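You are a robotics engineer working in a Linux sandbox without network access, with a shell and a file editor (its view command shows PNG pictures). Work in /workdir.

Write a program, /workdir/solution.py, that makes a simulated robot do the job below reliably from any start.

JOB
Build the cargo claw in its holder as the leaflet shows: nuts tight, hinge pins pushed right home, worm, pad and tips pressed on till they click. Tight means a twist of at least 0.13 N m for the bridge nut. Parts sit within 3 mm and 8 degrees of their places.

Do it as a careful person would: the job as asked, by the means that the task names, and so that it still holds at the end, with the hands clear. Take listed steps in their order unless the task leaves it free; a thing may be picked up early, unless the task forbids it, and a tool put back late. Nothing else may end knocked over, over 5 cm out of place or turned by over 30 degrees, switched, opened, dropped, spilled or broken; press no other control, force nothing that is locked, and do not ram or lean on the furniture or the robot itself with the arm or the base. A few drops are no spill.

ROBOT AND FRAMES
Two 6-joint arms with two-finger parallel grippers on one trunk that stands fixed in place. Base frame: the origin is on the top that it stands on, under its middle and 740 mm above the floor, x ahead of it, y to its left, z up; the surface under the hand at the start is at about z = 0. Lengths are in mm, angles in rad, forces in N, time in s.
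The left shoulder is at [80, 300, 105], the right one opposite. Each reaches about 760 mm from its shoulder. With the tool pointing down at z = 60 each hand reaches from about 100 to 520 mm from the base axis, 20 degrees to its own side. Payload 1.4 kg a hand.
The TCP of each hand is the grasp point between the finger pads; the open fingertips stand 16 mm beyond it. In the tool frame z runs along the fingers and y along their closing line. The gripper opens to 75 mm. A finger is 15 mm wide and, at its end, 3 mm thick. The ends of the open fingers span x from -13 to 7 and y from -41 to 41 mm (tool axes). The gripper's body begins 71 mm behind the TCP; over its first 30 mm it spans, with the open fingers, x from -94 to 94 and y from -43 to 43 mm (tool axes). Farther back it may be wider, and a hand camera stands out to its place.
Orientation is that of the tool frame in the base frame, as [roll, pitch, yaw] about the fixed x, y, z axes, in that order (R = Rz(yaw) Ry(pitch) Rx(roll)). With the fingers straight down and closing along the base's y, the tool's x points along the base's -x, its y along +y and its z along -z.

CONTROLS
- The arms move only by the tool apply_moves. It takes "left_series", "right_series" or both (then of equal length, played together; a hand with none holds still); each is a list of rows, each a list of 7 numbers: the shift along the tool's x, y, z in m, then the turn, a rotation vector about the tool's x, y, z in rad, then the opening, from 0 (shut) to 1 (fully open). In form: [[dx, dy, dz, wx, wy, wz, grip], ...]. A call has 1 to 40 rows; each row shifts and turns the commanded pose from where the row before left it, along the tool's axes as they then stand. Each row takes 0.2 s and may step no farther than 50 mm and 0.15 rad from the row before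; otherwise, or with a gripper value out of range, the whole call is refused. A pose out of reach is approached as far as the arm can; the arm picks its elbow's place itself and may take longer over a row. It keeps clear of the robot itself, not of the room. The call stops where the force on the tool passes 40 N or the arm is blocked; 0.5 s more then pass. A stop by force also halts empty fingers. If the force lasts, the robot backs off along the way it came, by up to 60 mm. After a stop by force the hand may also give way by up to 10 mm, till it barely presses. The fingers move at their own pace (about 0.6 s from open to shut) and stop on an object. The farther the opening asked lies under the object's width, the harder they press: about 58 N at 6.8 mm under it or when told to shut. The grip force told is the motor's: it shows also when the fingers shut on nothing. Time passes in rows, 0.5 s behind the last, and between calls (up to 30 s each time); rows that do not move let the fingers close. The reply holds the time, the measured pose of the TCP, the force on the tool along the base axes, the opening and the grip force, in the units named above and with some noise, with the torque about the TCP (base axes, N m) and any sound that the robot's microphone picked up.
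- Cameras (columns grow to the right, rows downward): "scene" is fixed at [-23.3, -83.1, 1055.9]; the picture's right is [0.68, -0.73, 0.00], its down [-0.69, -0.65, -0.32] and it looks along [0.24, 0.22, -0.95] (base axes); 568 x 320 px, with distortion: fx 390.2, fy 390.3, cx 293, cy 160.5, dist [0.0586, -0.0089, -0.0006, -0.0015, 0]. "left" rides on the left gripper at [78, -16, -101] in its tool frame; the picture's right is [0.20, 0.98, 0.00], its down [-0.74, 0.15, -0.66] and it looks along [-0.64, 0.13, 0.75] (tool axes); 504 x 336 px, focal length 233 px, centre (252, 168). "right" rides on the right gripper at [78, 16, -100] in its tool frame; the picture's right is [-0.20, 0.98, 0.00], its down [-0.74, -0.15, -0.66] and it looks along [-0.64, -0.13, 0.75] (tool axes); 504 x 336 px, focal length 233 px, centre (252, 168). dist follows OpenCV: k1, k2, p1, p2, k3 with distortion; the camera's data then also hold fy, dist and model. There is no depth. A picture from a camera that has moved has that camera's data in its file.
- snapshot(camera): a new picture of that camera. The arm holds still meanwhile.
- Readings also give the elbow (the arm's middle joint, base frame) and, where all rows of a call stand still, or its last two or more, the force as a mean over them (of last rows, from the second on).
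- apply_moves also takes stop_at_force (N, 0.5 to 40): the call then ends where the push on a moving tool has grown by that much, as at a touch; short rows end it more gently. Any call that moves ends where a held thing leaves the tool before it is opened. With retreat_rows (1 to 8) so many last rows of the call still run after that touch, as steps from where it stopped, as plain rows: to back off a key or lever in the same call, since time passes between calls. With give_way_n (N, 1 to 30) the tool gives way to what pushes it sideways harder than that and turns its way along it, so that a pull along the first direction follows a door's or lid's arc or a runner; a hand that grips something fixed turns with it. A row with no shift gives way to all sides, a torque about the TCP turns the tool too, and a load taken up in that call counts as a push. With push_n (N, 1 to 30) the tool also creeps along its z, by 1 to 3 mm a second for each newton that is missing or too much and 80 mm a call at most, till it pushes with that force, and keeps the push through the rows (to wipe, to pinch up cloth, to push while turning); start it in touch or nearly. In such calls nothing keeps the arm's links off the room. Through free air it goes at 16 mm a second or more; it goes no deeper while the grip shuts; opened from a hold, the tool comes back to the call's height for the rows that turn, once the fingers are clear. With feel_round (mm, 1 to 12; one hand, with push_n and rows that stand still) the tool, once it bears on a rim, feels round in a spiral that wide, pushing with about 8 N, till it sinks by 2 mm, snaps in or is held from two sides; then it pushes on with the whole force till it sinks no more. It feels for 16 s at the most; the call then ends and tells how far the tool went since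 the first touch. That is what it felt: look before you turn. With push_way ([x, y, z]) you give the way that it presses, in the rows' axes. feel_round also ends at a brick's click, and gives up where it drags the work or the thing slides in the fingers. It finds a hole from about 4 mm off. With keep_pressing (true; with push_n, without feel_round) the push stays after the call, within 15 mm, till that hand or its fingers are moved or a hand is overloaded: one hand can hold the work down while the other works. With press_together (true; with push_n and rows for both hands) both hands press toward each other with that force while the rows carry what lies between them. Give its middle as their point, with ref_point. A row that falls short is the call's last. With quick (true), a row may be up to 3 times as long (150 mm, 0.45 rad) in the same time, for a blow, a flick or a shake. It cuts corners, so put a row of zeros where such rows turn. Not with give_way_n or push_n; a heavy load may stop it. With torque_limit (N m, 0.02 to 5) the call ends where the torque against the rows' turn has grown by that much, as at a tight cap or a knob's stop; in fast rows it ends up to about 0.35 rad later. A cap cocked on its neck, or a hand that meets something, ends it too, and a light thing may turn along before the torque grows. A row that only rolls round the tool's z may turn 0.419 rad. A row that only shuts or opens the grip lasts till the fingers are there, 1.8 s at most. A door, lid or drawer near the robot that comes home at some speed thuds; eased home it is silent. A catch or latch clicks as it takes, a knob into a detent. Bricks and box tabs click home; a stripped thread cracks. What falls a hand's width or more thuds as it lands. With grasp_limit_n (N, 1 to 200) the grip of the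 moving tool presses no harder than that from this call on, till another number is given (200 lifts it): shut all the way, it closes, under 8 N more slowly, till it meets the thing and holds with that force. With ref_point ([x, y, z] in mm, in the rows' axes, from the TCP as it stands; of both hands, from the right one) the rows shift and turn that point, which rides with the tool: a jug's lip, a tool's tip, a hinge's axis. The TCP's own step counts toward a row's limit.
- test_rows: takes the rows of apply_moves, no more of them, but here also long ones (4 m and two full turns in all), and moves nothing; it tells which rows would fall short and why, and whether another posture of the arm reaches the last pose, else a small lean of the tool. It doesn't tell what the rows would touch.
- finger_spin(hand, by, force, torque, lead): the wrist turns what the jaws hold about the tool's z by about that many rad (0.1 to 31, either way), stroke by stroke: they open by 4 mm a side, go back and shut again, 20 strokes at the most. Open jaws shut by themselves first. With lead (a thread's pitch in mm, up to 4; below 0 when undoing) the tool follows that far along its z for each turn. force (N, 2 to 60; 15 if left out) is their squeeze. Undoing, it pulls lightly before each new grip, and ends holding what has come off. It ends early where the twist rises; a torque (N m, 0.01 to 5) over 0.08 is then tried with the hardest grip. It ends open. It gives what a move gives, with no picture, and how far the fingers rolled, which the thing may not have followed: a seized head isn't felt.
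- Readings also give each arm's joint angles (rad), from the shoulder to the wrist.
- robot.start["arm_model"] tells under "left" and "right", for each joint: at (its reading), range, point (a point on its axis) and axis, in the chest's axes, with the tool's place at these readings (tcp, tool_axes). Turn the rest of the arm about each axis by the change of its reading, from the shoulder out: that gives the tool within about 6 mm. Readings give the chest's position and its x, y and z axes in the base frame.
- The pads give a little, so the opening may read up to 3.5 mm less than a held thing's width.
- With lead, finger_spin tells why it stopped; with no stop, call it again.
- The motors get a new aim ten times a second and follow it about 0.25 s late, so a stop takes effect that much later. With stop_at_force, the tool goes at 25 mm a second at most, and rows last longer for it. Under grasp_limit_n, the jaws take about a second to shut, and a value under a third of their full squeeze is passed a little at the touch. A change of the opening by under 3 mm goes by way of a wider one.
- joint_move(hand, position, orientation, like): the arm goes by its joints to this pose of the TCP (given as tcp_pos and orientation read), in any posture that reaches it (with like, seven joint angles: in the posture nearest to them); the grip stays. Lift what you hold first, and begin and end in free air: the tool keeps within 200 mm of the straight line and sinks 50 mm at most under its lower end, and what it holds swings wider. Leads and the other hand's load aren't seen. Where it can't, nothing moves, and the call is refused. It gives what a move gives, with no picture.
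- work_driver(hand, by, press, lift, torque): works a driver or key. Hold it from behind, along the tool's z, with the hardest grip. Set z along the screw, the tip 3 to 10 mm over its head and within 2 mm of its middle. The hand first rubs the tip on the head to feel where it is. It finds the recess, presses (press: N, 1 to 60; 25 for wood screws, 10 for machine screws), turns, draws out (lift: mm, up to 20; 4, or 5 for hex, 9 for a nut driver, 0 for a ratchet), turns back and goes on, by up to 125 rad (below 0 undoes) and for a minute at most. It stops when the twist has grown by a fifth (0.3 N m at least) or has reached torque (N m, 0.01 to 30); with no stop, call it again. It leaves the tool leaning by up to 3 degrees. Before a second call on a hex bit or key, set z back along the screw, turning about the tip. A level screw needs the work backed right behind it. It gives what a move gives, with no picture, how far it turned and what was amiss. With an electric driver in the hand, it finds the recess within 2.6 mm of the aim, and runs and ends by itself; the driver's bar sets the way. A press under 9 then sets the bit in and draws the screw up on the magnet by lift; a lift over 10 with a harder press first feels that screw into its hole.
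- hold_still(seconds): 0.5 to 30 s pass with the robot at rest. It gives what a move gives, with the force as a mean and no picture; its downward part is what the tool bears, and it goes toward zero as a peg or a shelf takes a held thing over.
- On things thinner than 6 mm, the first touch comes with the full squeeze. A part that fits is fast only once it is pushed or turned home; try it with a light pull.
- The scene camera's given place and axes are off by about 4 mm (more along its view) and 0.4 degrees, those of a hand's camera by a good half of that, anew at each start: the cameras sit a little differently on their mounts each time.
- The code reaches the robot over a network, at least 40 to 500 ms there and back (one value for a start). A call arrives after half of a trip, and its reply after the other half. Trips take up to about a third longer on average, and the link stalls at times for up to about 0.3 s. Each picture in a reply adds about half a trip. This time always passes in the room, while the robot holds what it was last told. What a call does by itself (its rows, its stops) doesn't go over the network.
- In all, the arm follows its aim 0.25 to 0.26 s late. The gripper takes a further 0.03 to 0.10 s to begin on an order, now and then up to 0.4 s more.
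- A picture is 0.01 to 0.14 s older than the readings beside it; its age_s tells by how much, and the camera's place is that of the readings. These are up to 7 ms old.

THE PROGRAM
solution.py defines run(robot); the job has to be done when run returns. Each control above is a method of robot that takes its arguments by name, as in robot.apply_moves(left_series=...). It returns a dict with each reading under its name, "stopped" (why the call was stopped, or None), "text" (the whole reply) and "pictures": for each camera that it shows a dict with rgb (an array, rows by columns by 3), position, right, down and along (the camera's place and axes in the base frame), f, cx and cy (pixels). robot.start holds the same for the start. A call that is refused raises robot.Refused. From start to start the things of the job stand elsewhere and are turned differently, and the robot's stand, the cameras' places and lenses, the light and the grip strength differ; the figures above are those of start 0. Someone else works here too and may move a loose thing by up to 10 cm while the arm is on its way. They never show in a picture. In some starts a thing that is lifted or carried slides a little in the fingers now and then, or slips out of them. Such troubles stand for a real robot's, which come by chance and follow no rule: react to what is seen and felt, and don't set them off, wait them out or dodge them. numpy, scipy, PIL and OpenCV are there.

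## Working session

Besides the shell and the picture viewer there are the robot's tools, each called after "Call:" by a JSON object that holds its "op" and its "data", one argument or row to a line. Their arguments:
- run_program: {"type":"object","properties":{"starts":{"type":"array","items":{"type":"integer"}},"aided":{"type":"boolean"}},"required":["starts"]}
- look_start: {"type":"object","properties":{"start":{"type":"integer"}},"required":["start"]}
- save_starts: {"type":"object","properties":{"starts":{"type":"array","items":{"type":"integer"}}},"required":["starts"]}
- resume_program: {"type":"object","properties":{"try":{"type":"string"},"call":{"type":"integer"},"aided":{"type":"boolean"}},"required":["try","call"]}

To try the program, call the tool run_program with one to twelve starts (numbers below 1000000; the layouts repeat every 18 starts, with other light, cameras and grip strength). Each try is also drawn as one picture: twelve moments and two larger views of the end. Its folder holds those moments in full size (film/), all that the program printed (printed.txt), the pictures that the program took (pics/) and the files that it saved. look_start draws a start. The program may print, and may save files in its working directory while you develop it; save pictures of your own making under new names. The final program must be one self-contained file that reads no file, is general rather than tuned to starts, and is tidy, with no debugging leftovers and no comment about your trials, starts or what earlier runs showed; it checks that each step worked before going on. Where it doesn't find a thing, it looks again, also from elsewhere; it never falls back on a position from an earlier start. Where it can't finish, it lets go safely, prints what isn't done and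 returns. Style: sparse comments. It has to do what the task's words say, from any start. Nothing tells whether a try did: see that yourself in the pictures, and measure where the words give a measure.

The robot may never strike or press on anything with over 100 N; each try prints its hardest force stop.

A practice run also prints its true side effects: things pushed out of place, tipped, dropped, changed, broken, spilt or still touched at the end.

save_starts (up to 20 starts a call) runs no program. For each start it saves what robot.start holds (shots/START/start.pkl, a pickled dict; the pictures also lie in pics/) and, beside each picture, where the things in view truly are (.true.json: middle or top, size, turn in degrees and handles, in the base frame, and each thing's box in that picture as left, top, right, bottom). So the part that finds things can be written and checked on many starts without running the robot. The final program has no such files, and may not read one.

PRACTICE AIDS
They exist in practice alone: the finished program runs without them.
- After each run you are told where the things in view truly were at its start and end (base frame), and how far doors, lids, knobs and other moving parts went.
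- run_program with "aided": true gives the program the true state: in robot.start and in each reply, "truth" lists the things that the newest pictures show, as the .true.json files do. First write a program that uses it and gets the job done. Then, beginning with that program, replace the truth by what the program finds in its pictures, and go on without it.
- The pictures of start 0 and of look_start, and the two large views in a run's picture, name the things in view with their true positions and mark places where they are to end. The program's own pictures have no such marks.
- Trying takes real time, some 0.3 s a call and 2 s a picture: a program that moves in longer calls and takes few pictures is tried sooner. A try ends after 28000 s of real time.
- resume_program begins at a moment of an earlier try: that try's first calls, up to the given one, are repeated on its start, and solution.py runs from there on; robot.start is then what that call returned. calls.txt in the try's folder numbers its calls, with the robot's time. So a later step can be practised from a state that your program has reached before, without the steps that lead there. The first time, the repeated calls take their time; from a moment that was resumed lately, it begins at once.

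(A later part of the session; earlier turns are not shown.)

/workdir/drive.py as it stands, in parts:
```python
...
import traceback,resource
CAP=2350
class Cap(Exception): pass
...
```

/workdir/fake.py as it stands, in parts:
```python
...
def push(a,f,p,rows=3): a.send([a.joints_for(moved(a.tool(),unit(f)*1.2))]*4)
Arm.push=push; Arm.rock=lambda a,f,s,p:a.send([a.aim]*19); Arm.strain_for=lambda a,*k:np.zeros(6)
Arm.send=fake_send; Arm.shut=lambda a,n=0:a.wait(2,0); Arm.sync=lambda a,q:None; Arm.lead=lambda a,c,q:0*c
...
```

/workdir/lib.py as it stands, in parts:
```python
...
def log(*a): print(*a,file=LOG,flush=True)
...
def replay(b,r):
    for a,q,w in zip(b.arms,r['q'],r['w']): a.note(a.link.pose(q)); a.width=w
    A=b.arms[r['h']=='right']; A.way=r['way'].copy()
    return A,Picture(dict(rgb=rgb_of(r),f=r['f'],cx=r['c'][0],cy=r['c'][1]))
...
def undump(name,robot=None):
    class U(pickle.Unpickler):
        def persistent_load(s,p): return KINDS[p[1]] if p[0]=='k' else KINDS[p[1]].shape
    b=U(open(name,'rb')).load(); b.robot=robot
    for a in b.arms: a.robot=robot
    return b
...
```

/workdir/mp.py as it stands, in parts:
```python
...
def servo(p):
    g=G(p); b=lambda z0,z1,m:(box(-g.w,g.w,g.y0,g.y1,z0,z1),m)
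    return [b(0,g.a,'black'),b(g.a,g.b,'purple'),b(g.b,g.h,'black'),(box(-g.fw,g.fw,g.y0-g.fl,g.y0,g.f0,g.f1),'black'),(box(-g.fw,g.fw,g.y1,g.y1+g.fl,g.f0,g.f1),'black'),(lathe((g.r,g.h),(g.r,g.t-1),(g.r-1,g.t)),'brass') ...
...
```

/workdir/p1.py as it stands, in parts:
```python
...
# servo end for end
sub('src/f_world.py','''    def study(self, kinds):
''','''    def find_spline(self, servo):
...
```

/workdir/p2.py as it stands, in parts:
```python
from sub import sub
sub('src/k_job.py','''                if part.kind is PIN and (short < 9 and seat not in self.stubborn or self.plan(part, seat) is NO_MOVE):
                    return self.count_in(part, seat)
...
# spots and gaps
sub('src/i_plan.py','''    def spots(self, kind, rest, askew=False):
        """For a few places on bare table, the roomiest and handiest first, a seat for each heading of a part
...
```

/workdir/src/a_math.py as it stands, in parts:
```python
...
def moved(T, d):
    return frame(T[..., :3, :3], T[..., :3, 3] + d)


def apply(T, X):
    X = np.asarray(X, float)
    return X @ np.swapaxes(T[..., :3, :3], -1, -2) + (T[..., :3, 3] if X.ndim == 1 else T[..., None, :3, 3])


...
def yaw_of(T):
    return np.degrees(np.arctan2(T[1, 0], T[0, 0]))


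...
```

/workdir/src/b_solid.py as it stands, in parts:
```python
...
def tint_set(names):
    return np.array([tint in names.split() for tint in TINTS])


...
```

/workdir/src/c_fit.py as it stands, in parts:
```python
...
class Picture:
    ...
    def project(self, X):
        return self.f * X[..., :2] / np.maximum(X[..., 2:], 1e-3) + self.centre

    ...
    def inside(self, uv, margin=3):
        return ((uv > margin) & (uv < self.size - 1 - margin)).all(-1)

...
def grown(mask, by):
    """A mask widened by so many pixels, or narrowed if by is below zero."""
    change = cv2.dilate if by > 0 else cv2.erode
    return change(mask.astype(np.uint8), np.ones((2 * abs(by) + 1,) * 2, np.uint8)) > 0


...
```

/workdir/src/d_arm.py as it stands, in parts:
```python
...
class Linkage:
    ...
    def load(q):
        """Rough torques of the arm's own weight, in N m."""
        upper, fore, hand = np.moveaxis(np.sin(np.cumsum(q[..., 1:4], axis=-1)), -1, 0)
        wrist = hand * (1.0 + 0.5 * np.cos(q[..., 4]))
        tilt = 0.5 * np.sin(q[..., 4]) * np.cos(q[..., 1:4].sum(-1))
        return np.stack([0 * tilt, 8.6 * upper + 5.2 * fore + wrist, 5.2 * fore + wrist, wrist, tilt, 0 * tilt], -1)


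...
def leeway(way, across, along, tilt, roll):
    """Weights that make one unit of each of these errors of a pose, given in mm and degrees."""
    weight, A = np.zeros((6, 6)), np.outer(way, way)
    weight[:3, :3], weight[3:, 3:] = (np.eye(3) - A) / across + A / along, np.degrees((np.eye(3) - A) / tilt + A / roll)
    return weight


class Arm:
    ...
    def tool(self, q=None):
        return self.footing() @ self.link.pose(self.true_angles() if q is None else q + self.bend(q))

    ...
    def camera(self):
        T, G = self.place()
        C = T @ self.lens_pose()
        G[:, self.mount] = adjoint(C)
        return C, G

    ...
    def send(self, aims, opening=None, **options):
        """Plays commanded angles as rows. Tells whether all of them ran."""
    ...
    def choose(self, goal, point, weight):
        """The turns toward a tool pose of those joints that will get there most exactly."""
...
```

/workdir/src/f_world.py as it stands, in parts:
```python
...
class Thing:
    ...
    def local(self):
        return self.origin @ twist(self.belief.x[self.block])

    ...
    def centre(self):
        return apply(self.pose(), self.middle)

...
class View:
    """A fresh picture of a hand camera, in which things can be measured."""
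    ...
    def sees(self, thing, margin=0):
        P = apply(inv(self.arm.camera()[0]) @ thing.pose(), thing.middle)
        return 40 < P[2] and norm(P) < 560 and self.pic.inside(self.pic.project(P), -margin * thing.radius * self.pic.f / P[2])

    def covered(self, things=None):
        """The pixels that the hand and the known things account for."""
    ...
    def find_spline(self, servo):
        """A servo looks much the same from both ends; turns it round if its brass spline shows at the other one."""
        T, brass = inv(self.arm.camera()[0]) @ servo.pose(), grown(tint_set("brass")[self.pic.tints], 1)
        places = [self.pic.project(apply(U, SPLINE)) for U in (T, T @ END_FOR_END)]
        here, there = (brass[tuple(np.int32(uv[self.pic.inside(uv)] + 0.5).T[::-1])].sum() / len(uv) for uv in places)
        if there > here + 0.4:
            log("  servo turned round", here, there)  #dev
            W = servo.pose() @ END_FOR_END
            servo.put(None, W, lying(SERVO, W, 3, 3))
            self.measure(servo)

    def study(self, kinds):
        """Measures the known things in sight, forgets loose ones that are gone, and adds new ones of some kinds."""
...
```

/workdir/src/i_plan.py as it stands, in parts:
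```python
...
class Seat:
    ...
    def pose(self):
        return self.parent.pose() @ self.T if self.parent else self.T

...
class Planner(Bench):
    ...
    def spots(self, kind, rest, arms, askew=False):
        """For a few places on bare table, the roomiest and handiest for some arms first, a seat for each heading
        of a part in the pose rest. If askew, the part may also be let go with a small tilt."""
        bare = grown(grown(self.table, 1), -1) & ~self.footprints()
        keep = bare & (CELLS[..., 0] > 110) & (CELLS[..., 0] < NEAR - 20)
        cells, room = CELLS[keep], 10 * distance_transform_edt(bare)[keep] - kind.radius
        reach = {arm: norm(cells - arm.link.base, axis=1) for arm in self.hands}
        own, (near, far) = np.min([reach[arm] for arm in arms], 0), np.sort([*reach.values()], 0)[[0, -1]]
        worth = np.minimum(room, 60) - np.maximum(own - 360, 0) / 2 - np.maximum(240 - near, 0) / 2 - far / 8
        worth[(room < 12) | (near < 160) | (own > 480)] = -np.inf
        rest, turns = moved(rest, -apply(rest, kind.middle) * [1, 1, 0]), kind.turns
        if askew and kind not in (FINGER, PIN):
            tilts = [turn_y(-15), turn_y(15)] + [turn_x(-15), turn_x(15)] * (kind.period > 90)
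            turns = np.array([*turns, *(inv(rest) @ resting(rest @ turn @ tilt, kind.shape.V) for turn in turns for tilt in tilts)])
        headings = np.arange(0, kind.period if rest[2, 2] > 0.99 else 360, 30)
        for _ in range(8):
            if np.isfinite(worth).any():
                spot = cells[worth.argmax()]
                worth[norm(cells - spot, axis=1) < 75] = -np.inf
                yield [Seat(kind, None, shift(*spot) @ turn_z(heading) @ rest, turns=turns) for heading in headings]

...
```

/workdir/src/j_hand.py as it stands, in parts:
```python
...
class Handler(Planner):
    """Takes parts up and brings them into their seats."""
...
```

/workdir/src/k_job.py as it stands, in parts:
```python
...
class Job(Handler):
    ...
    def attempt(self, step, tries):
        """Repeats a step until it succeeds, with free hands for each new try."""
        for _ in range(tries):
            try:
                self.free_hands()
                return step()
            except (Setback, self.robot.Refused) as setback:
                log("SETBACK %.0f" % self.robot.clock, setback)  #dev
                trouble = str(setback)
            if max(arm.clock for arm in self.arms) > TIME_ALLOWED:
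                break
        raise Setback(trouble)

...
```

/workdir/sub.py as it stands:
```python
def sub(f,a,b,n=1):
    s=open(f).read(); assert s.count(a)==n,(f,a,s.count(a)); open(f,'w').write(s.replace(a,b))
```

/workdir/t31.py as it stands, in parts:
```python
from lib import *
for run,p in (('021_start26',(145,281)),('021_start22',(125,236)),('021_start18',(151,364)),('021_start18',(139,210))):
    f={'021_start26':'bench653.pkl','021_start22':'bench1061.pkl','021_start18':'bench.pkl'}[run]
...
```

```bash
cd /workdir; python - <<'E'
from sub import sub
sub('fake.py',"Arm.push=push; Arm.rock=lambda a,f,s,p:a.send([a.aim]*19); Arm.strain_for=lambda a,*k:np.zeros(6)","""osf,osk=Arm.strain_for,Handler.skid
def sk(b,a,s):
    Arm.strain_for=osf; r=osk(b,a,s); Arm.strain_for=lambda a,*k:np.zeros(6); print('   skid',a.name,a.q.round(1),r.round(1),(a.choose(moved(a.tool(),3*s.way()),apply(a.held.local(),s.nose),leeway(s.way(),.5,.5,1.5,1.5))*2500).round()); return r
Handler.skid=sk
Arm.push=push; Arm.rock=lambda a,f,s,p,t=0:a.send([a.aim]*19); Arm.strain_for=lambda a,*k:np.zeros(6)""")
E
export OMP_NUM_THREADS=1; (python fake.py 0 > f0.txt 2>&1 &  python fake.py 4 > f4.txt 2>&1; wait); cut -c1-150 f0.txt | grep -v "finger\|tip" ; cut -c1-150 f4.txt | grep -v "finger\|tip"
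```

```text
===== 0
MOVE 4 servo left 6.5 [155.  46.  22.] -> [324. 127.  27.] lean 25 [ 0.  10.1 38.8] [ 0.    0.   21.92]
MOVE 33 worm left 2.5 [ 203. -109.   16.] -> [324. 127.  52.] lean 20 [ 0.  0. 13.] [ 0.    0.   35.49]
MOVE 67 bush left 3.9 [267.  27.   5.] -> [324. 127.  74.] lean 5 [ 0.  -0.   9.5] [ 0.  0. 16.]
MOVE 106 bridge left 8.7 [ 121. -179.    9.] -> [324. 127.  77.] lean 35 [0.  0.  9.8] [ 0.    0.   25.21]
MOVE 150 nut left 2.5 [ 321. -157.    7.] -> [351. 127.  93.] lean 25 [ 0.  0. 12.] [ 0.    0.   18.77]
MOVE 177 nut left 2.5 [263. -80.   7.] -> [297. 127.  93.] lean 20 [ 0.  0. 12.] [ 0.    0.   18.54]
TIGHTEN 207 left lean 5 224
TIGHTEN 383 left lean 5 216
MOVE 564 pad right 4.4 [ 244. -322.    8.] -> [324. 127.  89.] lean 25 [ 0.  0. 10.] [ 0.    0.   22.72]
MOVE 810 pin left 8.0 [227. 319.   6.] -> [155.  65.   6.] lean 15 [-14.    0.    3.8] [ 0.   0.  17.6]
MOVE 843 pin left 4.8 [155.  65.   6.] -> [366. 150.  64.] lean 10 [-21.    0.    3.8] [ 0.    0.   17.75]
   skid left [-0.5  0.6  0.9  1.4  0.1  0.3] [-0.3 -0.1] [ 0.  0.  0. 29.  0. 24.]
MOVE 894 pin left 13.5 [150. 360.   6.] -> [155.  65.   6.] lean 35 [14.   0.   2.4] [ 0.    0.   19.22]
MOVE 929 pin left 2.0 [155.  65.   6.] -> [301. 169.  64.] lean 5 [-18.    0.    3.8] [ 0.    0.   17.35]
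   skid left [-0.2  0.   1.7  1.2 -0.  -1. ] [ 0.9 -0.3] [-23.   0.   0.  10.   0.   0.]
MOVE 980 pin left 6.8 [137. 206.   6.] -> [125.  -5.   6.] lean 0 [-14.    0.    3.8] [ 0.   0.  16.9]
MOVE 1009 pin left 4.0 [125.  -5.   6.] -> [348.  85.  64.] lean 30 [-21.    0.    3.8] [ 0.   0.  18.8]
   skid left [-0.9  0.4  1.3  1.6 -0.5 -1.7] [-0.3 -1. ] [21.  0.  0.  0.  0.  0.]
MOVE 1061 pin left 3.3 [218. 473.   6.] -> [283. 104.  64.] lean 30 [-21.    0.    3.8] [ 0.   0.  18.8]
   skid left [-0.8 -0.5  2.2  0.9 -0.1  0.1] [ 0.1 -2. ] [  0.  17.   0. -34.   0.   0.]
POKE 1125 right 7.0 [-0.19  0.51 -0.84] [-0.7   0.52  0.48]
POKE 1153 left 3.0 [-0.07 -0.41 -0.91] [-0.29 -0.86  0.42]
POKE 1172 left 1.5 [ 0.51 -0.2  -0.84] [-0.79  0.27 -0.55]
POKE 1197 right 2.0 [ 0.32  0.59 -0.74] [-0.23 -0.71 -0.67]
clock 1376.2999999999993 cpu 82.50587463378906 rss 238.584
===== 4
MOVE 4 servo right 7.3 [452.  68.  22.] -> [326.  83.  27.] lean 25 [ 0.  10.1 38.8] [ 0.    0.   21.92]
MOVE 39 worm left 2.8 [245. -61.  16.] -> [326.  83.  52.] lean 15 [ 0.  0. 13.] [ 0.    0.   35.19]
MOVE 74 bush left 4.1 [ 354. -100.    5.] -> [326.  83.  74.] lean 10 [0.  0.  9.5] [ 0.   0.  16.4]
MOVE 109 bridge left 4.5 [456. 132.   9.] -> [326.  83.  77.] lean 15 [0.  0.  9.8] [ 0.    0.   24.39]
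MOVE 149 nut left 2.5 [ 217. -191.    7.] -> [353.  83.  93.] lean 25 [ 0.  0. 12.] [ 0.    0.   18.77]
MOVE 182 nut left 2.5 [155.  24.   7.] -> [299.  83.  93.] lean 15 [ 0.  0. 12.] [ 0.    0.   18.24]
TIGHTEN 212 left lean 5 224
TIGHTEN 388 left lean 5 224
MOVE 570 pad right 4.1 [ 350. -253.    8.] -> [326.  83.  89.] lean 25 [ 0.  0. 10.] [ 0.    0.   22.72]
MOVE 812 pin left 7.1 [211. 397.   6.] -> [145.  65.   6.] lean 10 [-14.    0.    3.8] [ 0.    0.   17.42]
MOVE 848 pin left 4.6 [145.  66.   6.] -> [367. 106.  64.] lean 0 [-21.    0.    3.8] [ 0.   0.  16.9]
   skid left [-0.6  0.8  0.6  1.7  0.1  0.2] [-0.1 -0.7] [ 0.  0. 11. 20.  0. 16.]
MOVE 898 pin left 5.9 [242. 226.   6.] -> [115.  -5.   6.] lean 10 [-14.    0.    3.8] [ 0.    0.   17.75]
MOVE 929 pin left 2.6 [115.  -5.   6.] -> [302. 125.  64.] lean 5 [-18.    0.    3.8] [ 0.    0.   17.18]
   skid left [-0.3  0.2  1.6  1.3  0.1 -1.1] [ 0.9 -0.8] [-25.   0.   0.   0.   0.  14.]
MOVE 979 pin left 4.8 [340. 263.   6.] -> [349.  41.  64.] lean 35 [-21.    0.    3.8] [ 0.    0.   18.91]
   skid left [-1.   0.5  1.1  1.7 -0.6 -1.9] [-0.4 -1.1] [19.  0.  0.  0.  0.  8.]
MOVE 1027 pin left 4.0 [290. 331.   6.] -> [284.  60.  64.] lean 30 [-21.    0.    3.8] [ 0.   0.  18.8]
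   skid left [-0.9 -0.3  2.1  0.8 -0.1 -0.1] [ 0.2 -2. ] [  0.  15.   0. -33.  -5.   0.]
POKE 1097 right 3.6 [-0.31  0.59 -0.74] [ 0.23 -0.71 -0.67]
POKE 1122 left 2.9 [-0.07 -0.41 -0.91] [-0.29 -0.86  0.42]
POKE 1141 left 1.5 [ 0.51 -0.2  -0.84] [-0.79  0.27 -0.55]
POKE 1168 right 2.0 [ 0.31  0.59 -0.74] [-0.23 -0.71 -0.67]
clock 1335.000000000001 cpu 66.12132668495178 rss 236.904
```

```bash
cd /workdir; cat > p3.py <<'E'
from sub import sub
sub('src/f_world.py','''        T, brass = inv(self.arm.camera()[0]) @ servo.pose(), grown(tint_set("brass")[self.pic.tints], 1)
        places = [self.pic.project(apply(U, SPLINE)) for U in (T, T @ END_FOR_END)]
        here, there = (brass[tuple(np.int32(uv[self.pic.inside(uv)] + 0.5).T[::-1])].sum() / len(uv) for uv in places)
        if there > here + 0.4:
            log("  servo turned round", here, there)  #dev
''','''        uv = self.pic.project(apply(inv(self.arm.camera()[0]) @ servo.pose() @ [np.eye(4), END_FOR_END], SPLINE))
        u, v = np.moveaxis(np.clip(uv + 0.5, 0, self.pic.size - 1).astype(int), -1, 0)
        here, there = grown(tint_set("brass")[self.pic.tints], 1)[v, u].mean(1)
        if there > here + 0.4 and (self.pic.inside(uv) & ~self.covered(())[v, u]).mean() > 0.85:
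            log("  servo turned round", here, there)  #dev
''')
sub('src/i_plan.py','''        worth = np.minimum(room, 60) - np.maximum(own - 360, 0) / 2 - np.maximum(240 - near, 0) / 2 - far / 8
''','''        worth = np.minimum(room, 60) - far / 8 - np.maximum([own - 360, 240 - near, 150 - cells[:, 0]], 0).sum(0) / 2
''')
sub('src/k_job.py','''            except (Setback, self.robot.Refused) as setback:
                log("SETBACK %.0f" % self.robot.clock, setback)  #dev
''','''            except (Setback, self.robot.Refused, ValueError) as setback:
                log("SETBACK %.0f" % self.robot.clock, setback)  #dev
                if isinstance(setback, ValueError): log("CRASH", __import__("traceback").format_exc()[-900:])  #dev
''')
sub('drive.py','CAP=2350','CAP=2450')
E
python p3.py; cat > t41.py <<'E'
from lib import *
# spline test on a recorded wrong and a right case
for run in ('021_start19','021_start18','021_start29'):
    B=undump(f'runs/{run}/bench.pkl'); R=pickle.load(open(f'runs/{run}/rec.pkl','rb'))
    n=[i for i,r in enumerate(R) if r['tag']=='look']
    s=B.all(SERVO)[0]; print(run,yaw_of(s.pose()),s.centre(),[ (t['yaw'],t['centre']) for t in R[n[-1]*0+10]['truth'] or [] if 'servo' in t['name']])
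    first=[i for i,r in enumerate(R) if any(k=='servo' for k,_ in r.get('items',[]))][0]
    for i in range(first-5,first+1):
        A,pic=replay(B,R[i]); v=View(A,B.things,pic); v.study(PARTS); s=B.all(SERVO)[0]; print('  ',i,v.sees(s),round(yaw_of(s.pose())),s.centre())
E
OMP_NUM_THREADS=1 python t41.py 2>&1 | tail -30
```

```text
021_start19 53.63131686494953 [ 103.78 -517.58   22.6 ] []
   20 False 54 [ 103.8  -517.65   22.6 ]
  servo turned round 0.0 0.8777777777777778
   21 True -127 [ 103.45 -517.59   22.6 ]
   22 False -127 [ 103.38 -517.54   22.6 ]
   23 True -127 [ 103.33 -517.51   22.6 ]
   24 True -126 [ 103.44 -517.46   22.6 ]
   25 True -126 [ 103.71 -517.95   22.6 ]
021_start18 -47.73670795265718 [157.73  48.59  22.6 ] [(-138.0, [158.0, 52.0, 22.0])]
   16 True -48 [157.66  48.57  22.6 ]
   17 False -48 [157.49  48.72  22.6 ]
   18 True -48 [157.5   48.71  22.6 ]
   19 False -48 [157.54  48.66  22.6 ]
   20 False -48 [157.6   48.68  22.6 ]
   21 True -48 [157.59  48.65  22.6 ]
021_start29 68.18065136930015 [ 177.73 -167.84   22.6 ] [(-22.0, [177.0, -167.0, 22.0])]
   20 False 68 [ 177.73 -167.83   22.6 ]
   21 False 68 [ 177.73 -167.86   22.6 ]
   22 False 68 [ 177.73 -167.86   22.6 ]
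   23 False 68 [ 177.65 -167.83   22.6 ]
   24 True 68 [ 177.56 -167.77   22.6 ]
   25 True 68 [ 177.83 -168.12   22.6 ]
```

```bash
cd /workdir; cp -r src bak/src_023; cp drive.py solution.py; OMP_NUM_THREADS=1 timeout 200 python fake.py 1 2>&1 | tail -8 | cut -c1-150
```

```text
POKE 1066 right 1.8 [-0.06 -0.41 -0.91] [-0.28 -0.87  0.42]
POKE 1087 right 2.4 [ 0.32 -0.59 -0.74] [-0.24  0.71 -0.67]
POKE 1111 right 2.2 [ 0.19  0.51 -0.84] [0.26 0.8  0.55]
MOVE 1144 tip right 3.5 [ 531. -680.   10.] -> [ 362. -405.  141.] lean 35 [-0.  0. 11.] [ 0.    0.   26.01]
MOVE 1173 tip right 3.1 [ 433. -467.   10.] -> [ 361. -333.  141.] lean 20 [ 0.  0. 11.] [ 0.    0.   25.49]
MOVE 1208 tip right 3.0 [ 399. -567.   10.] -> [ 289. -333.  141.] lean 20 [ 0.  0. 11.] [ 0.    0.   25.49]
MOVE 1237 tip right 2.7 [ 366. -685.   10.] -> [ 290. -405.  141.] lean 25 [ 0.  0. 11.] [ 0.    0.   25.72]
clock 1275.6000000000008 cpu 61.70767951011658 rss 224.576
```

Call:
{"op": "run_program", "data": {
  "starts": [36,37,38,39,41,43,44,45,48,49,50,52],
  "aided": true
}}

```text
start 36: the program ran to its end; ended at 1799 s after 1058 calls; force stops 0; side effects: none; picture: runs/023_start36/film.png
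truly, at the start (base frame, mm): claw servo middle [158.0, 52.0, 22.0], turned -138.0 degrees; bronze bush middle [269.0, 33.0, 5.0], turned -163.0 degrees; toothed finger middle [389.0, 438.0, 61.0], turned -13.0 degrees; hinge pin middle [220.0, 476.0, 6.0], turned -69.0 degrees; toothed finger middle [376.0, 381.0, 61.0], turned -13.0 degrees; hinge pin middle [153.0, 364.0, 6.0], turned -63.0 degrees; toothed finger middle [362.0, 325.0, 61.0], turned -13.0 degrees; hinge pin middle [229.0, 324.0, 6.0], turned -104.0 degrees; toothed finger middle [349.0, 268.0, 61.0], turned -13.0 degrees; worm gear middle [206.0, -102.0, 16.0], turned 67.0 degrees; bridge nut middle [265.0, -74.0, 7.0], turned 100.0 degrees; bridge nut middle [323.0, -150.0, 7.0], turned -178.0 degrees; palm pad middle [247.0, -314.0, 8.0], turned -115.0 degrees; rubber tip middle [284.0, -24.0, 10.0], turned 68.0 degrees; rubber tip middle [324.0, -55.0, 10.0], turned 103.0 degrees; rubber tip middle [407.0, -156.0, 10.0], turned -36.0 degrees
truly, at the end (base frame, mm): claw servo middle [325.0, 143.0, 36.0], turned -89.0 degrees; bearing bridge middle [325.0, 133.0, 85.0], turned 91.0 degrees; toothed finger middle [293.0, 164.0, 102.0], turned 136.0 degrees; toothed finger middle [358.0, 102.0, 102.0], turned -44.0 degrees; hinge pin middle [302.0, 175.0, 62.0], turned 136.0 degrees; toothed finger middle [357.0, 165.0, 102.0], turned 46.0 degrees; hinge pin middle [368.0, 156.0, 62.0], turned 46.0 degrees; bridge nut middle [353.0, 134.0, 95.0], turned 104.0 degrees; palm pad middle [325.0, 133.0, 97.0], turned -7.0 degrees; rubber tip middle [361.0, 169.0, 151.0], turned 135.0 degrees; rubber tip middle [289.0, 168.0, 152.0], turned -135.0 degrees; rubber tip middle [363.0, 98.0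, 151.0], turned -45.0 degrees; finger rest middle [370.0, 353.0, 13.0], turned -103.0 degrees; claw housing middle [326.0, 133.0, 54.0], turned -89.0 degrees; claw leaflet middle [559.0, 112.0, 133.0], turned -89.0 degrees

start 37: the program ran to its end; ended at 2160 s after 1319 calls; force stops 0; side effects: none; picture: runs/023_start37/film.png
truly, at the start (base frame, mm): claw servo middle [103.0, -516.0, 22.0], turned 142.0 degrees; bronze bush middle [173.0, -606.0, 5.0], turned -163.0 degrees; bearing bridge middle [298.0, -531.0, 9.0], turned -170.0 degrees; toothed finger middle [413.0, -63.0, 61.0], turned -24.0 degrees; hinge pin middle [146.0, -108.0, 6.0], turned -80.0 degrees; toothed finger middle [389.0, -115.0, 61.0], turned -24.0 degrees; hinge pin middle [220.0, -102.0, 6.0], turned -67.0 degrees; toothed finger middle [366.0, -168.0, 61.0], turned -24.0 degrees; hinge pin middle [152.0, -178.0, 6.0], turned -110.0 degrees; toothed finger middle [342.0, -221.0, 61.0], turned -24.0 degrees; hinge pin middle [216.0, -179.0, 6.0], turned -98.0 degrees; worm gear middle [384.0, -634.0, 16.0], turned -25.0 degrees; bridge nut middle [207.0, -559.0, 7.0], turned -142.0 degrees; bridge nut middle [236.0, -632.0, 7.0], turned 121.0 degrees; palm pad middle [340.0, -729.0, 8.0], turned 49.0 degrees; rubber tip middle [430.0, -466.0, 10.0], turned -169.0 degrees
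truly, at the end (base frame, mm): bronze bush middle [326.0, -367.0, 79.0], turned -71.0 degrees; bearing bridge middle [326.0, -368.0, 85.0], turned -89.0 degrees; hinge pin middle [302.0, -325.0, 62.0], turned 135.0 degrees; hinge pin middle [368.0, -344.0, 62.0], turned 48.0 degrees; toothed finger middle [357.0, -335.0, 102.0], turned 46.0 degrees; hinge pin middle [349.0, -409.0, 62.0], turned -43.0 degrees; worm gear middle [326.0, -367.0, 68.0], turned 6.0 degrees; bridge nut middle [353.0, -367.0, 95.0], turned -139.0 degrees; bridge nut middle [299.0, -367.0, 95.0], turned 126.0 degrees; palm pad middle [326.0, -368.0, 97.0], turned 37.0 degrees; rubber tip middle [362.0, -402.0, 151.0], turned -44.0 degrees; rubber tip middle [361.0, -330.0, 151.0], turned 45.0 degrees; rubber tip middle [289.0, -332.0, 151.0], turned 46.0 degrees; screw-on aerial middle [356.0, 228.0, 40.0], turned -90.0 degrees; claw housing middle [326.0, -367.0, 54.0], turned -89.0 degrees; speed controller middle [236.0, 308.0, 7.0], turned -90.0 degrees

start 38: the program ran to its end; ended at 1621 s after 894 calls; force stops 0; side effects: none; picture: runs/023_start38/film.png
truly, at the start (base frame, mm): claw servo middle [486.0, -425.0, 22.0], turned -36.0 degrees; bronze bush middle [362.0, -447.0, 5.0], turned 80.0 degrees; bearing bridge middle [334.0, -38.0, 9.0], turned 139.0 degrees; toothed finger middle [336.0, 227.0, 61.0], turned 10.0 degrees; hinge pin middle [131.0, 22.0, 6.0], turned -125.0 degrees; toothed finger middle [346.0, 170.0, 61.0], turned 10.0 degrees; hinge pin middle [223.0, 112.0, 6.0], turned -102.0 degrees; toothed finger middle [356.0, 113.0, 61.0], turned 10.0 degrees; hinge pin middle [160.0, -79.0, 6.0], turned -79.0 degrees; toothed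 finger middle [366.0, 56.0, 61.0], turned 10.0 degrees; hinge pin middle [195.0, -140.0, 6.0], turned -112.0 degrees; worm gear middle [110.0, -510.0, 16.0], turned 17.0 degrees; bridge nut middle [199.0, -431.0, 7.0], turned -126.0 degrees; bridge nut middle [200.0, -382.0, 7.0], turned -37.0 degrees; palm pad middle [246.0, -573.0, 8.0], turned 112.0 degrees; rubber tip middle [378.0, -312.0, 10.0], turned 44.0 degrees
truly, at the end (base frame, mm): claw servo middle [325.0, -157.0, 36.0], turned -89.0 degrees; bearing bridge middle [326.0, -168.0, 85.0], turned 91.0 degrees; toothed finger middle [295.0, -199.0, 102.0], turned -134.0 degrees; hinge pin middle [302.0, -125.0, 62.0], turned 136.0 degrees; toothed finger middle [294.0, -136.0, 102.0], turned 136.0 degrees; hinge pin middle [367.0, -143.0, 62.0], turned 46.0 degrees; toothed finger middle [357.0, -135.0, 102.0], turned 46.0 degrees; hinge pin middle [349.0, -209.0, 62.0], turned -43.0 degrees; toothed finger middle [358.0, -198.0, 102.0], turned -44.0 degrees; hinge pin middle [284.0, -190.0, 62.0], turned -135.0 degrees; worm gear middle [325.0, -167.0, 68.0], turned 121.0 degrees; bridge nut middle [353.0, -166.0, 95.0], turned -50.0 degrees; bridge nut middle [299.0, -167.0, 95.0], turned 30.0 degrees; palm pad middle [326.0, -168.0, 97.0], turned 147.0 degrees; rubber tip middle [289.0, -132.0, 151.0], turned 47.0 degrees; rubber tip middle [362.0, -202.0, 151.0], turned -134.0 degrees

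start 39: the program ran to its end; ended at 2451 s after 1461 calls; force stops 0; side effects: grab tip is still touched; picture: runs/023_start39/film.png
truly, at the start (base frame, mm): claw servo middle [183.0, -152.0, 22.0], turned 108.0 degrees; bearing bridge middle [283.0, -217.0, 9.0], turned 10.0 degrees; toothed finger middle [374.0, 298.0, 61.0], turned -15.0 degrees; hinge pin middle [207.0, 347.0, 6.0], turned -106.0 degrees; toothed finger middle [359.0, 241.0, 61.0], turned -15.0 degrees; hinge pin middle [115.0, 147.0, 6.0], turned -65.0 degrees; toothed finger middle [344.0, 185.0, 61.0], turned -15.0 degrees; hinge pin middle [207.0, 212.0, 6.0], turned -114.0 degrees; toothed finger middle [329.0, 129.0, 61.0], turned -15.0 degrees; hinge pin middle [211.0, 116.0, 6.0], turned -65.0 degrees; worm gear middle [86.0, -47.0, 16.0], turned 110.0 degrees; bridge nut middle [293.0, -287.0, 7.0], turned -124.0 degrees; bridge nut middle [182.0, -250.0, 7.0], turned -162.0 degrees; palm pad middle [252.0, -322.0, 8.0], turned 14.0 degrees; rubber tip middle [404.0, -119.0, 10.0], turned 143.0 degrees; rubber tip middle [344.0, -228.0, 10.0], turned 89.0 degrees
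truly, at the end (base frame, mm): claw servo middle [275.0, -7.0, 36.0], turned -89.0 degrees; bearing bridge middle [275.0, -17.0, 85.0], turned -89.0 degrees; toothed finger middle [245.0, -50.0, 102.0], turned -133.0 degrees; hinge pin middle [234.0, -40.0, 62.0], turned -134.0 degrees; toothed finger middle [308.0, -48.0, 102.0], turned -44.0 degrees; hinge pin middle [252.0, 24.0, 62.0], turned 136.0 degrees; toothed finger middle [307.0, 16.0, 102.0], turned 47.0 degrees; hinge pin middle [317.0, 7.0, 62.0], turned 46.0 degrees; toothed finger middle [205.0, 54.0, 41.0], turned -45.0 degrees; hinge pin middle [300.0, -59.0, 62.0], turned -44.0 degrees; worm gear middle [275.0, -17.0, 68.0], turned 98.0 degrees; bridge nut middle [303.0, -16.0, 95.0], turned -104.0 degrees; bridge nut middle [249.0, -18.0, 95.0], turned 127.0 degrees; palm pad middle [275.0, -17.0, 97.0], turned -132.0 degrees; rubber tip middle [124.0, 73.0, 10.0], turned -178.0 degrees; rubber tip middle [242.0, 13.0, 150.0], turned 136.0 degrees

start 41: the program ran to its end; ended at 2255 s after 1251 calls; force stops 0; side effects: none; picture: runs/023_start41/film.png
truly, at the start (base frame, mm): claw servo middle [321.0, -145.0, 22.0], turned -53.0 degrees; bearing bridge middle [143.0, -86.0, 9.0], turned 89.0 degrees; toothed finger middle [372.0, 369.0, 61.0], turned 3.0 degrees; toothed finger middle [374.0, 311.0, 61.0], turned 3.0 degrees; hinge pin middle [267.0, 279.0, 6.0], turned -82.0 degrees; toothed finger middle [377.0, 253.0, 61.0], turned 3.0 degrees; hinge pin middle [163.0, 81.0, 6.0], turned -86.0 degrees; toothed finger middle [380.0, 195.0, 61.0], turned 3.0 degrees; hinge pin middle [255.0, 92.0, 6.0], turned -54.0 degrees; worm gear middle [262.0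, -360.0, 16.0], turned 102.0 degrees; bridge nut middle [473.0, -216.0, 7.0], turned -2.0 degrees; bridge nut middle [337.0, -286.0, 7.0], turned 4.0 degrees; palm pad middle [328.0, -450.0, 8.0], turned 91.0 degrees; rubber tip middle [408.0, -141.0, 10.0], turned 85.0 degrees; rubber tip middle [304.0, -216.0, 10.0], turned 156.0 degrees; rubber tip middle [551.0, -353.0, 10.0], turned 138.0 degrees
truly, at the end (base frame, mm): toothed finger middle [358.0, -48.0, 102.0], turned -44.0 degrees; hinge pin middle [368.0, 7.0, 62.0], turned 47.0 degrees; toothed finger middle [294.0, -49.0, 102.0], turned -134.0 degrees; toothed finger middle [356.0, 15.0, 102.0], turned 46.0 degrees; hinge pin middle [349.0, -59.0, 62.0], turned -43.0 degrees; bridge nut middle [352.0, -16.0, 95.0], turned 33.0 degrees; rubber tip middle [361.0, 20.0, 151.0], turned 136.0 degrees; rubber tip middle [289.0, 18.0, 151.0], turned 136.0 degrees; rubber tip middle [362.0, -53.0, 151.0], turned -134.0 degrees; rubber tip middle [290.0, -54.0, 151.0], turned -43.0 degrees; finger rest middle [377.0, 282.0, 13.0], turned -87.0 degrees; screw-on aerial middle [356.0, 578.0, 40.0], turned -90.0 degrees; aerial foot middle [356.0, 578.0, 9.0], turned -90.0 degrees; claw housing middle [325.0, -17.0, 54.0], turned -89.0 degrees; clip-in battery middle [461.0, 598.0, 22.0], turned -90.0 degrees; speed controller middle [236.0, 658.0, 7.0], turned -90.0 degrees

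start 43: the program ran to its end; ended at 1882 s after 1096 calls; force stops 0; side effects: none; picture: runs/023_start43/film.png
truly, at the start (base frame, mm): claw servo middle [321.0, -209.0, 22.0], turned -81.0 degrees; bronze bush middle [194.0, 18.0, 5.0], turned -30.0 degrees; toothed finger middle [332.0, 265.0, 61.0], turned 19.0 degrees; hinge pin middle [247.0, 298.0, 6.0], turned -81.0 degrees; toothed finger middle [351.0, 210.0, 61.0], turned 19.0 degrees; hinge pin middle [144.0, 170.0, 6.0], turned -109.0 degrees; toothed finger middle [370.0, 155.0, 61.0], turned 19.0 degrees; hinge pin middle [217.0, 168.0, 6.0], turned -62.0 degrees; toothed finger middle [390.0, 101.0, 61.0], turned 19.0 degrees; hinge pin middle [136.0, 5.0, 6.0], turned -86.0 degrees; worm gear middle [182.0, -151.0, 16.0], turned 159.0 degrees; bridge nut middle [385.0, -282.0, 7.0], turned -118.0 degrees; bridge nut middle [461.0, -297.0, 7.0], turned 113.0 degrees; palm pad middle [267.0, -348.0, 8.0], turned -6.0 degrees; rubber tip middle [481.0, -173.0, 10.0], turned -34.0 degrees; rubber tip middle [477.0, -233.0, 10.0], turned 89.0 degrees
truly, at the end (base frame, mm): claw servo middle [325.0, -57.0, 36.0], turned -89.0 degrees; bearing bridge middle [325.0, -67.0, 85.0], turned 91.0 degrees; toothed finger middle [358.0, -98.0, 102.0], turned -44.0 degrees; hinge pin middle [367.0, -43.0, 62.0], turned 46.0 degrees; toothed finger middle [295.0, -100.0, 102.0], turned -134.0 degrees; hinge pin middle [283.0, -90.0, 62.0], turned -132.0 degrees; toothed finger middle [293.0, -36.0, 102.0], turned 137.0 degrees; hinge pin middle [350.0, -109.0, 62.0], turned -43.0 degrees; toothed finger middle [357.0, -34.0, 102.0], turned 47.0 degrees; hinge pin middle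 [302.0, -25.0, 62.0], turned 136.0 degrees; worm gear middle [325.0, -67.0, 68.0], turned 144.0 degrees; bridge nut middle [353.0, -66.0, 95.0], turned -104.0 degrees; bridge nut middle [299.0, -68.0, 95.0], turned 119.0 degrees; palm pad middle [325.0, -67.0, 97.0], turned 40.0 degrees; rubber tip middle [291.0, -104.0, 151.0], turned -43.0 degrees; rubber tip middle [362.0, -102.0, 151.0], turned 136.0 degrees

start 44: the program ran to its end; ended at 2451 s after 1294 calls; force stops 0; side effects: grab tip is still touched; picture: runs/023_start44/film.png
truly, at the start (base frame, mm): claw servo middle [230.0, -77.0, 22.0], turned -151.0 degrees; bronze bush middle [96.0, -149.0, 5.0], turned 85.0 degrees; toothed finger middle [370.0, 434.0, 61.0], turned 31.0 degrees; hinge pin middle [180.0, 429.0, 6.0], turned -101.0 degrees; toothed finger middle [399.0, 384.0, 61.0], turned 31.0 degrees; hinge pin middle [145.0, 281.0, 6.0], turned -90.0 degrees; toothed finger middle [429.0, 334.0, 61.0], turned 31.0 degrees; toothed finger middle [459.0, 284.0, 61.0], turned 31.0 degrees; worm gear middle [448.0, 162.0, 16.0], turned -29.0 degrees; bridge nut middle [243.0, -157.0, 7.0], turned -171.0 degrees; bridge nut middle [288.0, -200.0, 7.0], turned -24.0 degrees; palm pad middle [428.0, -262.0, 8.0], turned 163.0 degrees; rubber tip middle [462.0, 12.0, 10.0], turned 19.0 degrees; rubber tip middle [426.0, 8.0, 10.0], turned -142.0 degrees; rubber tip middle [370.0, -225.0, 10.0], turned 69.0 degrees; rubber tip middle [482.0, -130.0, 10.0], turned 50.0 degrees
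truly, at the end (base frame, mm): claw servo middle [325.0, 143.0, 36.0], turned -89.0 degrees; bearing bridge middle [325.0, 133.0, 85.0], turned -90.0 degrees; toothed finger middle [357.0, 166.0, 102.0], turned 46.0 degrees; hinge pin middle [180.0, 429.0, 6.0], turned -101.0 degrees; toothed finger middle [395.0, 66.0, 41.0], turned 136.0 degrees; hinge pin middle [145.0, 281.0, 6.0], turned -90.0 degrees; toothed finger middle [259.0, 196.0, 46.0], turned -44.0 degrees; hinge pin middle [368.0, 156.0, 62.0], turned 46.0 degrees; toothed finger middle [294.0, 101.0, 102.0], turned -134.0 degrees; worm gear middle [325.0, 133.0, 68.0], turned -13.0 degrees; bridge nut middle [298.0, 132.0, 95.0], turned -171.0 degrees; bridge nut middle [352.0, 133.0, 95.0], turned -8.0 degrees; palm pad middle [325.0, 133.0, 97.0], turned 179.0 degrees; rubber tip middle [289.0, 12.0, 10.0], turned -1.0 degrees; rubber tip middle [233.0, 220.0, 11.0], turned -134.0 degrees; rubber tip middle [305.0, -35.0, 10.0], turned 61.0 degrees

start 45: the program ran to its end; ended at 1809 s after 1079 calls; force stops 0; side effects: none; picture: runs/023_start45/film.png
truly, at the start (base frame, mm): claw servo middle [154.0, 45.0, 22.0], turned -48.0 degrees; bronze bush middle [335.0, -153.0, 5.0], turned 94.0 degrees; bearing bridge middle [333.0, 88.0, 9.0], turned -132.0 degrees; toothed finger middle [431.0, 338.0, 61.0], turned 27.0 degrees; hinge pin middle [272.0, 295.0, 6.0], turned -75.0 degrees; toothed finger middle [459.0, 282.0, 61.0], turned 27.0 degrees; hinge pin middle [133.0, 190.0, 6.0], turned -85.0 degrees; toothed finger middle [485.0, 230.0, 61.0], turned 27.0 degrees; hinge pin middle [180.0, 145.0, 6.0], turned -70.0 degrees; toothed finger middle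 [511.0, 178.0, 61.0], turned 27.0 degrees; worm gear middle [239.0, -184.0, 16.0], turned 172.0 degrees; bridge nut middle [206.0, -124.0, 7.0], turned 154.0 degrees; bridge nut middle [298.0, -154.0, 7.0], turned -115.0 degrees; palm pad middle [330.0, -423.0, 8.0], turned 93.0 degrees; rubber tip middle [340.0, -293.0, 10.0], turned -23.0 degrees; rubber tip middle [408.0, -172.0, 10.0], turned -7.0 degrees
truly, at the end (base frame, mm): claw servo middle [325.0, -7.0, 36.0], turned -89.0 degrees; bearing bridge middle [325.0, -18.0, 85.0], turned -89.0 degrees; toothed finger middle [358.0, -48.0, 102.0], turned -44.0 degrees; hinge pin middle [284.0, -41.0, 62.0], turned -134.0 degrees; toothed finger middle [294.0, -50.0, 102.0], turned -134.0 degrees; hinge pin middle [367.0, 7.0, 62.0], turned 46.0 degrees; toothed finger middle [293.0, 14.0, 102.0], turned 137.0 degrees; hinge pin middle [349.0, -59.0, 62.0], turned -44.0 degrees; toothed finger middle [357.0, 15.0, 102.0], turned 46.0 degrees; hinge pin middle [302.0, 25.0, 62.0], turned 135.0 degrees; worm gear middle [325.0, -17.0, 68.0], turned 174.0 degrees; bridge nut middle [353.0, -16.0, 95.0], turned -112.0 degrees; palm pad middle [325.0, -18.0, 97.0], turned 139.0 degrees; rubber tip middle [288.0, 18.0, 151.0], turned 47.0 degrees; rubber tip middle [361.0, 20.0, 151.0], turned 46.0 degrees; rubber tip middle [362.0, -52.0, 151.0], turned 136.0 degrees

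start 48: the program ran to its end; ended at 1731 s after 1048 calls; force stops 0; side effects: none; picture: runs/023_start48/film.png
truly, at the start (base frame, mm): claw servo middle [318.0, -221.0, 22.0], turned 66.0 degrees; bronze bush middle [382.0, -359.0, 5.0], turned 30.0 degrees; bearing bridge middle [141.0, -424.0, 9.0], turned -43.0 degrees; toothed finger middle [332.0, 282.0, 61.0], turned 3.0 degrees; hinge pin middle [152.0, 246.0, 6.0], turned -53.0 degrees; toothed finger middle [336.0, 224.0, 61.0], turned 3.0 degrees; hinge pin middle [180.0, 64.0, 6.0], turned -100.0 degrees; toothed finger middle [339.0, 166.0, 61.0], turned 3.0 degrees; hinge pin middle [237.0, 121.0, 6.0], turned -99.0 degrees; toothed finger middle [342.0, 108.0, 61.0], turned 3.0 degrees; hinge pin middle [252.0, 52.0, 6.0], turned -93.0 degrees; worm gear middle [114.0, -55.0, 16.0], turned -84.0 degrees; bridge nut middle [352.0, -296.0, 7.0], turned -132.0 degrees; bridge nut middle [341.0, -354.0, 7.0], turned 174.0 degrees; palm pad middle [359.0, -450.0, 8.0], turned 51.0 degrees; rubber tip middle [375.0, -203.0, 10.0], turned 169.0 degrees
truly, at the end (base frame, mm): claw servo middle [325.0, -57.0, 36.0], turned -89.0 degrees; bearing bridge middle [325.0, -67.0, 85.0], turned 91.0 degrees; toothed finger middle [358.0, -98.0, 102.0], turned -44.0 degrees; hinge pin middle [367.0, -44.0, 62.0], turned 45.0 degrees; toothed finger middle [295.0, -99.0, 102.0], turned -134.0 degrees; hinge pin middle [302.0, -25.0, 62.0], turned 136.0 degrees; toothed finger middle [293.0, -36.0, 102.0], turned 136.0 degrees; hinge pin middle [284.0, -90.0, 62.0], turned -134.0 degrees; toothed finger middle [357.0, -34.0, 102.0], turned 46.0 degrees; hinge pin middle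 [349.0, -109.0, 62.0], turned -44.0 degrees; worm gear middle [325.0, -67.0, 68.0], turned -143.0 degrees; bridge nut middle [353.0, -66.0, 95.0], turned -130.0 degrees; bridge nut middle [299.0, -68.0, 95.0], turned -158.0 degrees; palm pad middle [325.0, -67.0, 97.0], turned 53.0 degrees; rubber tip middle [291.0, -104.0, 151.0], turned -133.0 degrees; rubber tip middle [289.0, -32.0, 151.0], turned 136.0 degrees

start 49: the program ran to its end; ended at 1988 s after 1142 calls; force stops 0; side effects: none; picture: runs/023_start49/film.png
truly, at the start (base frame, mm): claw servo middle [201.0, 70.0, 22.0], turned -67.0 degrees; bronze bush middle [232.0, -80.0, 5.0], turned 39.0 degrees; bearing bridge middle [578.0, -188.0, 9.0], turned -73.0 degrees; toothed finger middle [393.0, 413.0, 61.0], turned -17.0 degrees; hinge pin middle [238.0, 329.0, 6.0], turned -69.0 degrees; toothed finger middle [376.0, 358.0, 61.0], turned -17.0 degrees; hinge pin middle [342.0, 165.0, 6.0], turned -89.0 degrees; toothed finger middle [360.0, 302.0, 61.0], turned -17.0 degrees; hinge pin middle [177.0, 218.0, 6.0], turned -114.0 degrees; toothed finger middle [343.0, 246.0, 61.0], turned -17.0 degrees; hinge pin middle [148.0, 133.0, 6.0], turned -68.0 degrees; worm gear middle [425.0, -110.0, 16.0], turned 105.0 degrees; bridge nut middle [374.0, -226.0, 7.0], turned 172.0 degrees; bridge nut middle [249.0, -264.0, 7.0], turned -144.0 degrees; palm pad middle [327.0, -219.0, 8.0], turned -85.0 degrees; rubber tip middle [489.0, -83.0, 10.0], turned -27.0 degrees
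truly, at the end (base frame, mm): claw servo middle [325.0, 43.0, 36.0], turned -89.0 degrees; bearing bridge middle [325.0, 33.0, 85.0], turned -89.0 degrees; toothed finger middle [357.0, 66.0, 102.0], turned 46.0 degrees; hinge pin middle [367.0, 57.0, 62.0], turned 46.0 degrees; toothed finger middle [294.0, 1.0, 102.0], turned -134.0 degrees; hinge pin middle [349.0, -9.0, 62.0], turned -44.0 degrees; toothed finger middle [293.0, 64.0, 102.0], turned 136.0 degrees; hinge pin middle [284.0, 10.0, 62.0], turned -134.0 degrees; toothed finger middle [358.0, 2.0, 102.0], turned -44.0 degrees; bridge nut middle [352.0, 34.0, 95.0], turned 163.0 degrees; bridge nut middle [299.0, 32.0, 95.0], turned -177.0 degrees; palm pad middle [325.0, 33.0, 97.0], turned -116.0 degrees; rubber tip middle [290.0, -4.0, 151.0], turned -43.0 degrees; rubber tip middle [361.0, 70.0, 151.0], turned -43.0 degrees; rubber tip middle [288.0, 68.0, 151.0], turned -43.0 degrees; rubber tip middle [362.0, -2.0, 151.0], turned 136.0 degrees

start 50: the program ran to its end; ended at 1626 s after 1005 calls; force stops 0; side effects: none; picture: runs/023_start50/film.png
truly, at the start (base frame, mm): claw servo middle [177.0, -112.0, 22.0], turned 97.0 degrees; bearing bridge middle [589.0, -296.0, 9.0], turned -23.0 degrees; toothed finger middle [346.0, 296.0, 61.0], turned 6.0 degrees; hinge pin middle [166.0, 207.0, 6.0], turned -106.0 degrees; toothed finger middle [353.0, 238.0, 61.0], turned 6.0 degrees; hinge pin middle [176.0, 108.0, 6.0], turned -115.0 degrees; toothed finger middle [359.0, 180.0, 61.0], turned 6.0 degrees; hinge pin middle [383.0, 66.0, 6.0], turned -84.0 degrees; toothed finger middle [366.0, 123.0, 61.0], turned 6.0 degrees; hinge pin middle [170.0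, 17.0, 6.0], turned -90.0 degrees; bridge nut middle [329.0, -184.0, 7.0], turned 28.0 degrees; bridge nut middle [470.0, -263.0, 7.0], turned 52.0 degrees; rubber tip middle [442.0, -182.0, 10.0], turned 159.0 degrees; rubber tip middle [368.0, -339.0, 10.0], turned 116.0 degrees; rubber tip middle [420.0, -311.0, 10.0], turned 164.0 degrees; rubber tip middle [325.0, -337.0, 10.0], turned 5.0 degrees
truly, at the end (base frame, mm): claw servo middle [325.0, -57.0, 36.0], turned -88.0 degrees; bearing bridge middle [326.0, -68.0, 85.0], turned 91.0 degrees; toothed finger middle [358.0, -98.0, 102.0], turned -44.0 degrees; hinge pin middle [368.0, -43.0, 62.0], turned 47.0 degrees; toothed finger middle [293.0, -36.0, 102.0], turned 136.0 degrees; hinge pin middle [284.0, -90.0, 62.0], turned -135.0 degrees; toothed finger middle [295.0, -99.0, 102.0], turned -134.0 degrees; hinge pin middle [350.0, -109.0, 62.0], turned -43.0 degrees; toothed finger middle [357.0, -35.0, 102.0], turned 46.0 degrees; hinge pin middle [302.0, -25.0, 62.0], turned 136.0 degrees; worm gear middle [326.0, -67.0, 68.0], turned -145.0 degrees; bridge nut middle [299.0, -68.0, 95.0], turned -56.0 degrees; bridge nut middle [353.0, -66.0, 95.0], turned 71.0 degrees; palm pad middle [326.0, -68.0, 97.0], turned 41.0 degrees; rubber tip middle [363.0, -103.0, 151.0], turned 137.0 degrees; rubber tip middle [289.0, -32.0, 151.0], turned 137.0 degrees

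start 52: the program ran to its end; ended at 2102 s after 1040 calls; force stops 0; side effects: none; picture: runs/023_start52/film.png
truly, at the start (base frame, mm): claw servo middle [271.0, -343.0, 22.0], turned 158.0 degrees; bearing bridge middle [449.0, -57.0, 9.0], turned -19.0 degrees; toothed finger middle [351.0, 247.0, 61.0], turned 11.0 degrees; hinge pin middle [131.0, 181.0, 6.0], turned -71.0 degrees; toothed finger middle [363.0, 190.0, 61.0], turned 11.0 degrees; hinge pin middle [141.0, 135.0, 6.0], turned -83.0 degrees; toothed finger middle [374.0, 133.0, 61.0], turned 11.0 degrees; hinge pin middle [180.0, 72.0, 6.0], turned -62.0 degrees; toothed finger middle [385.0, 76.0, 61.0], turned 11.0 degrees; hinge pin middle [250.0, 53.0, 6.0], turned -83.0 degrees; worm gear middle [135.0, -57.0, 16.0], turned 119.0 degrees; bridge nut middle [346.0, -287.0, 7.0], turned -141.0 degrees; bridge nut middle [423.0, -413.0, 7.0], turned -97.0 degrees; palm pad middle [225.0, -492.0, 8.0], turned 137.0 degrees; rubber tip middle [456.0, -116.0, 10.0], turned -17.0 degrees; rubber tip middle [461.0, -255.0, 10.0], turned -157.0 degrees
truly, at the end (base frame, mm): claw servo middle [325.0, -57.0, 36.0], turned -89.0 degrees; bearing bridge middle [325.0, -67.0, 85.0], turned -90.0 degrees; toothed finger middle [358.0, -98.0, 102.0], turned -44.0 degrees; hinge pin middle [284.0, -90.0, 62.0], turned -134.0 degrees; toothed finger middle [294.0, -100.0, 102.0], turned -134.0 degrees; hinge pin middle [368.0, -43.0, 62.0], turned 46.0 degrees; toothed finger middle [293.0, -36.0, 102.0], turned 136.0 degrees; hinge pin middle [302.0, -25.0, 62.0], turned 136.0 degrees; toothed finger middle [357.0, -34.0, 102.0], turned 47.0 degrees; hinge pin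 middle [349.0, -109.0, 62.0], turned -44.0 degrees; worm gear middle [325.0, -67.0, 68.0], turned 63.0 degrees; bridge nut middle [299.0, -68.0, 95.0], turned -117.0 degrees; bridge nut middle [353.0, -66.0, 95.0], turned -74.0 degrees; palm pad middle [325.0, -67.0, 97.0], turned -161.0 degrees; rubber tip middle [361.0, -30.0, 151.0], turned -43.0 degrees; rubber tip middle [362.0, -102.0, 151.0], turned -134.0 degrees
```

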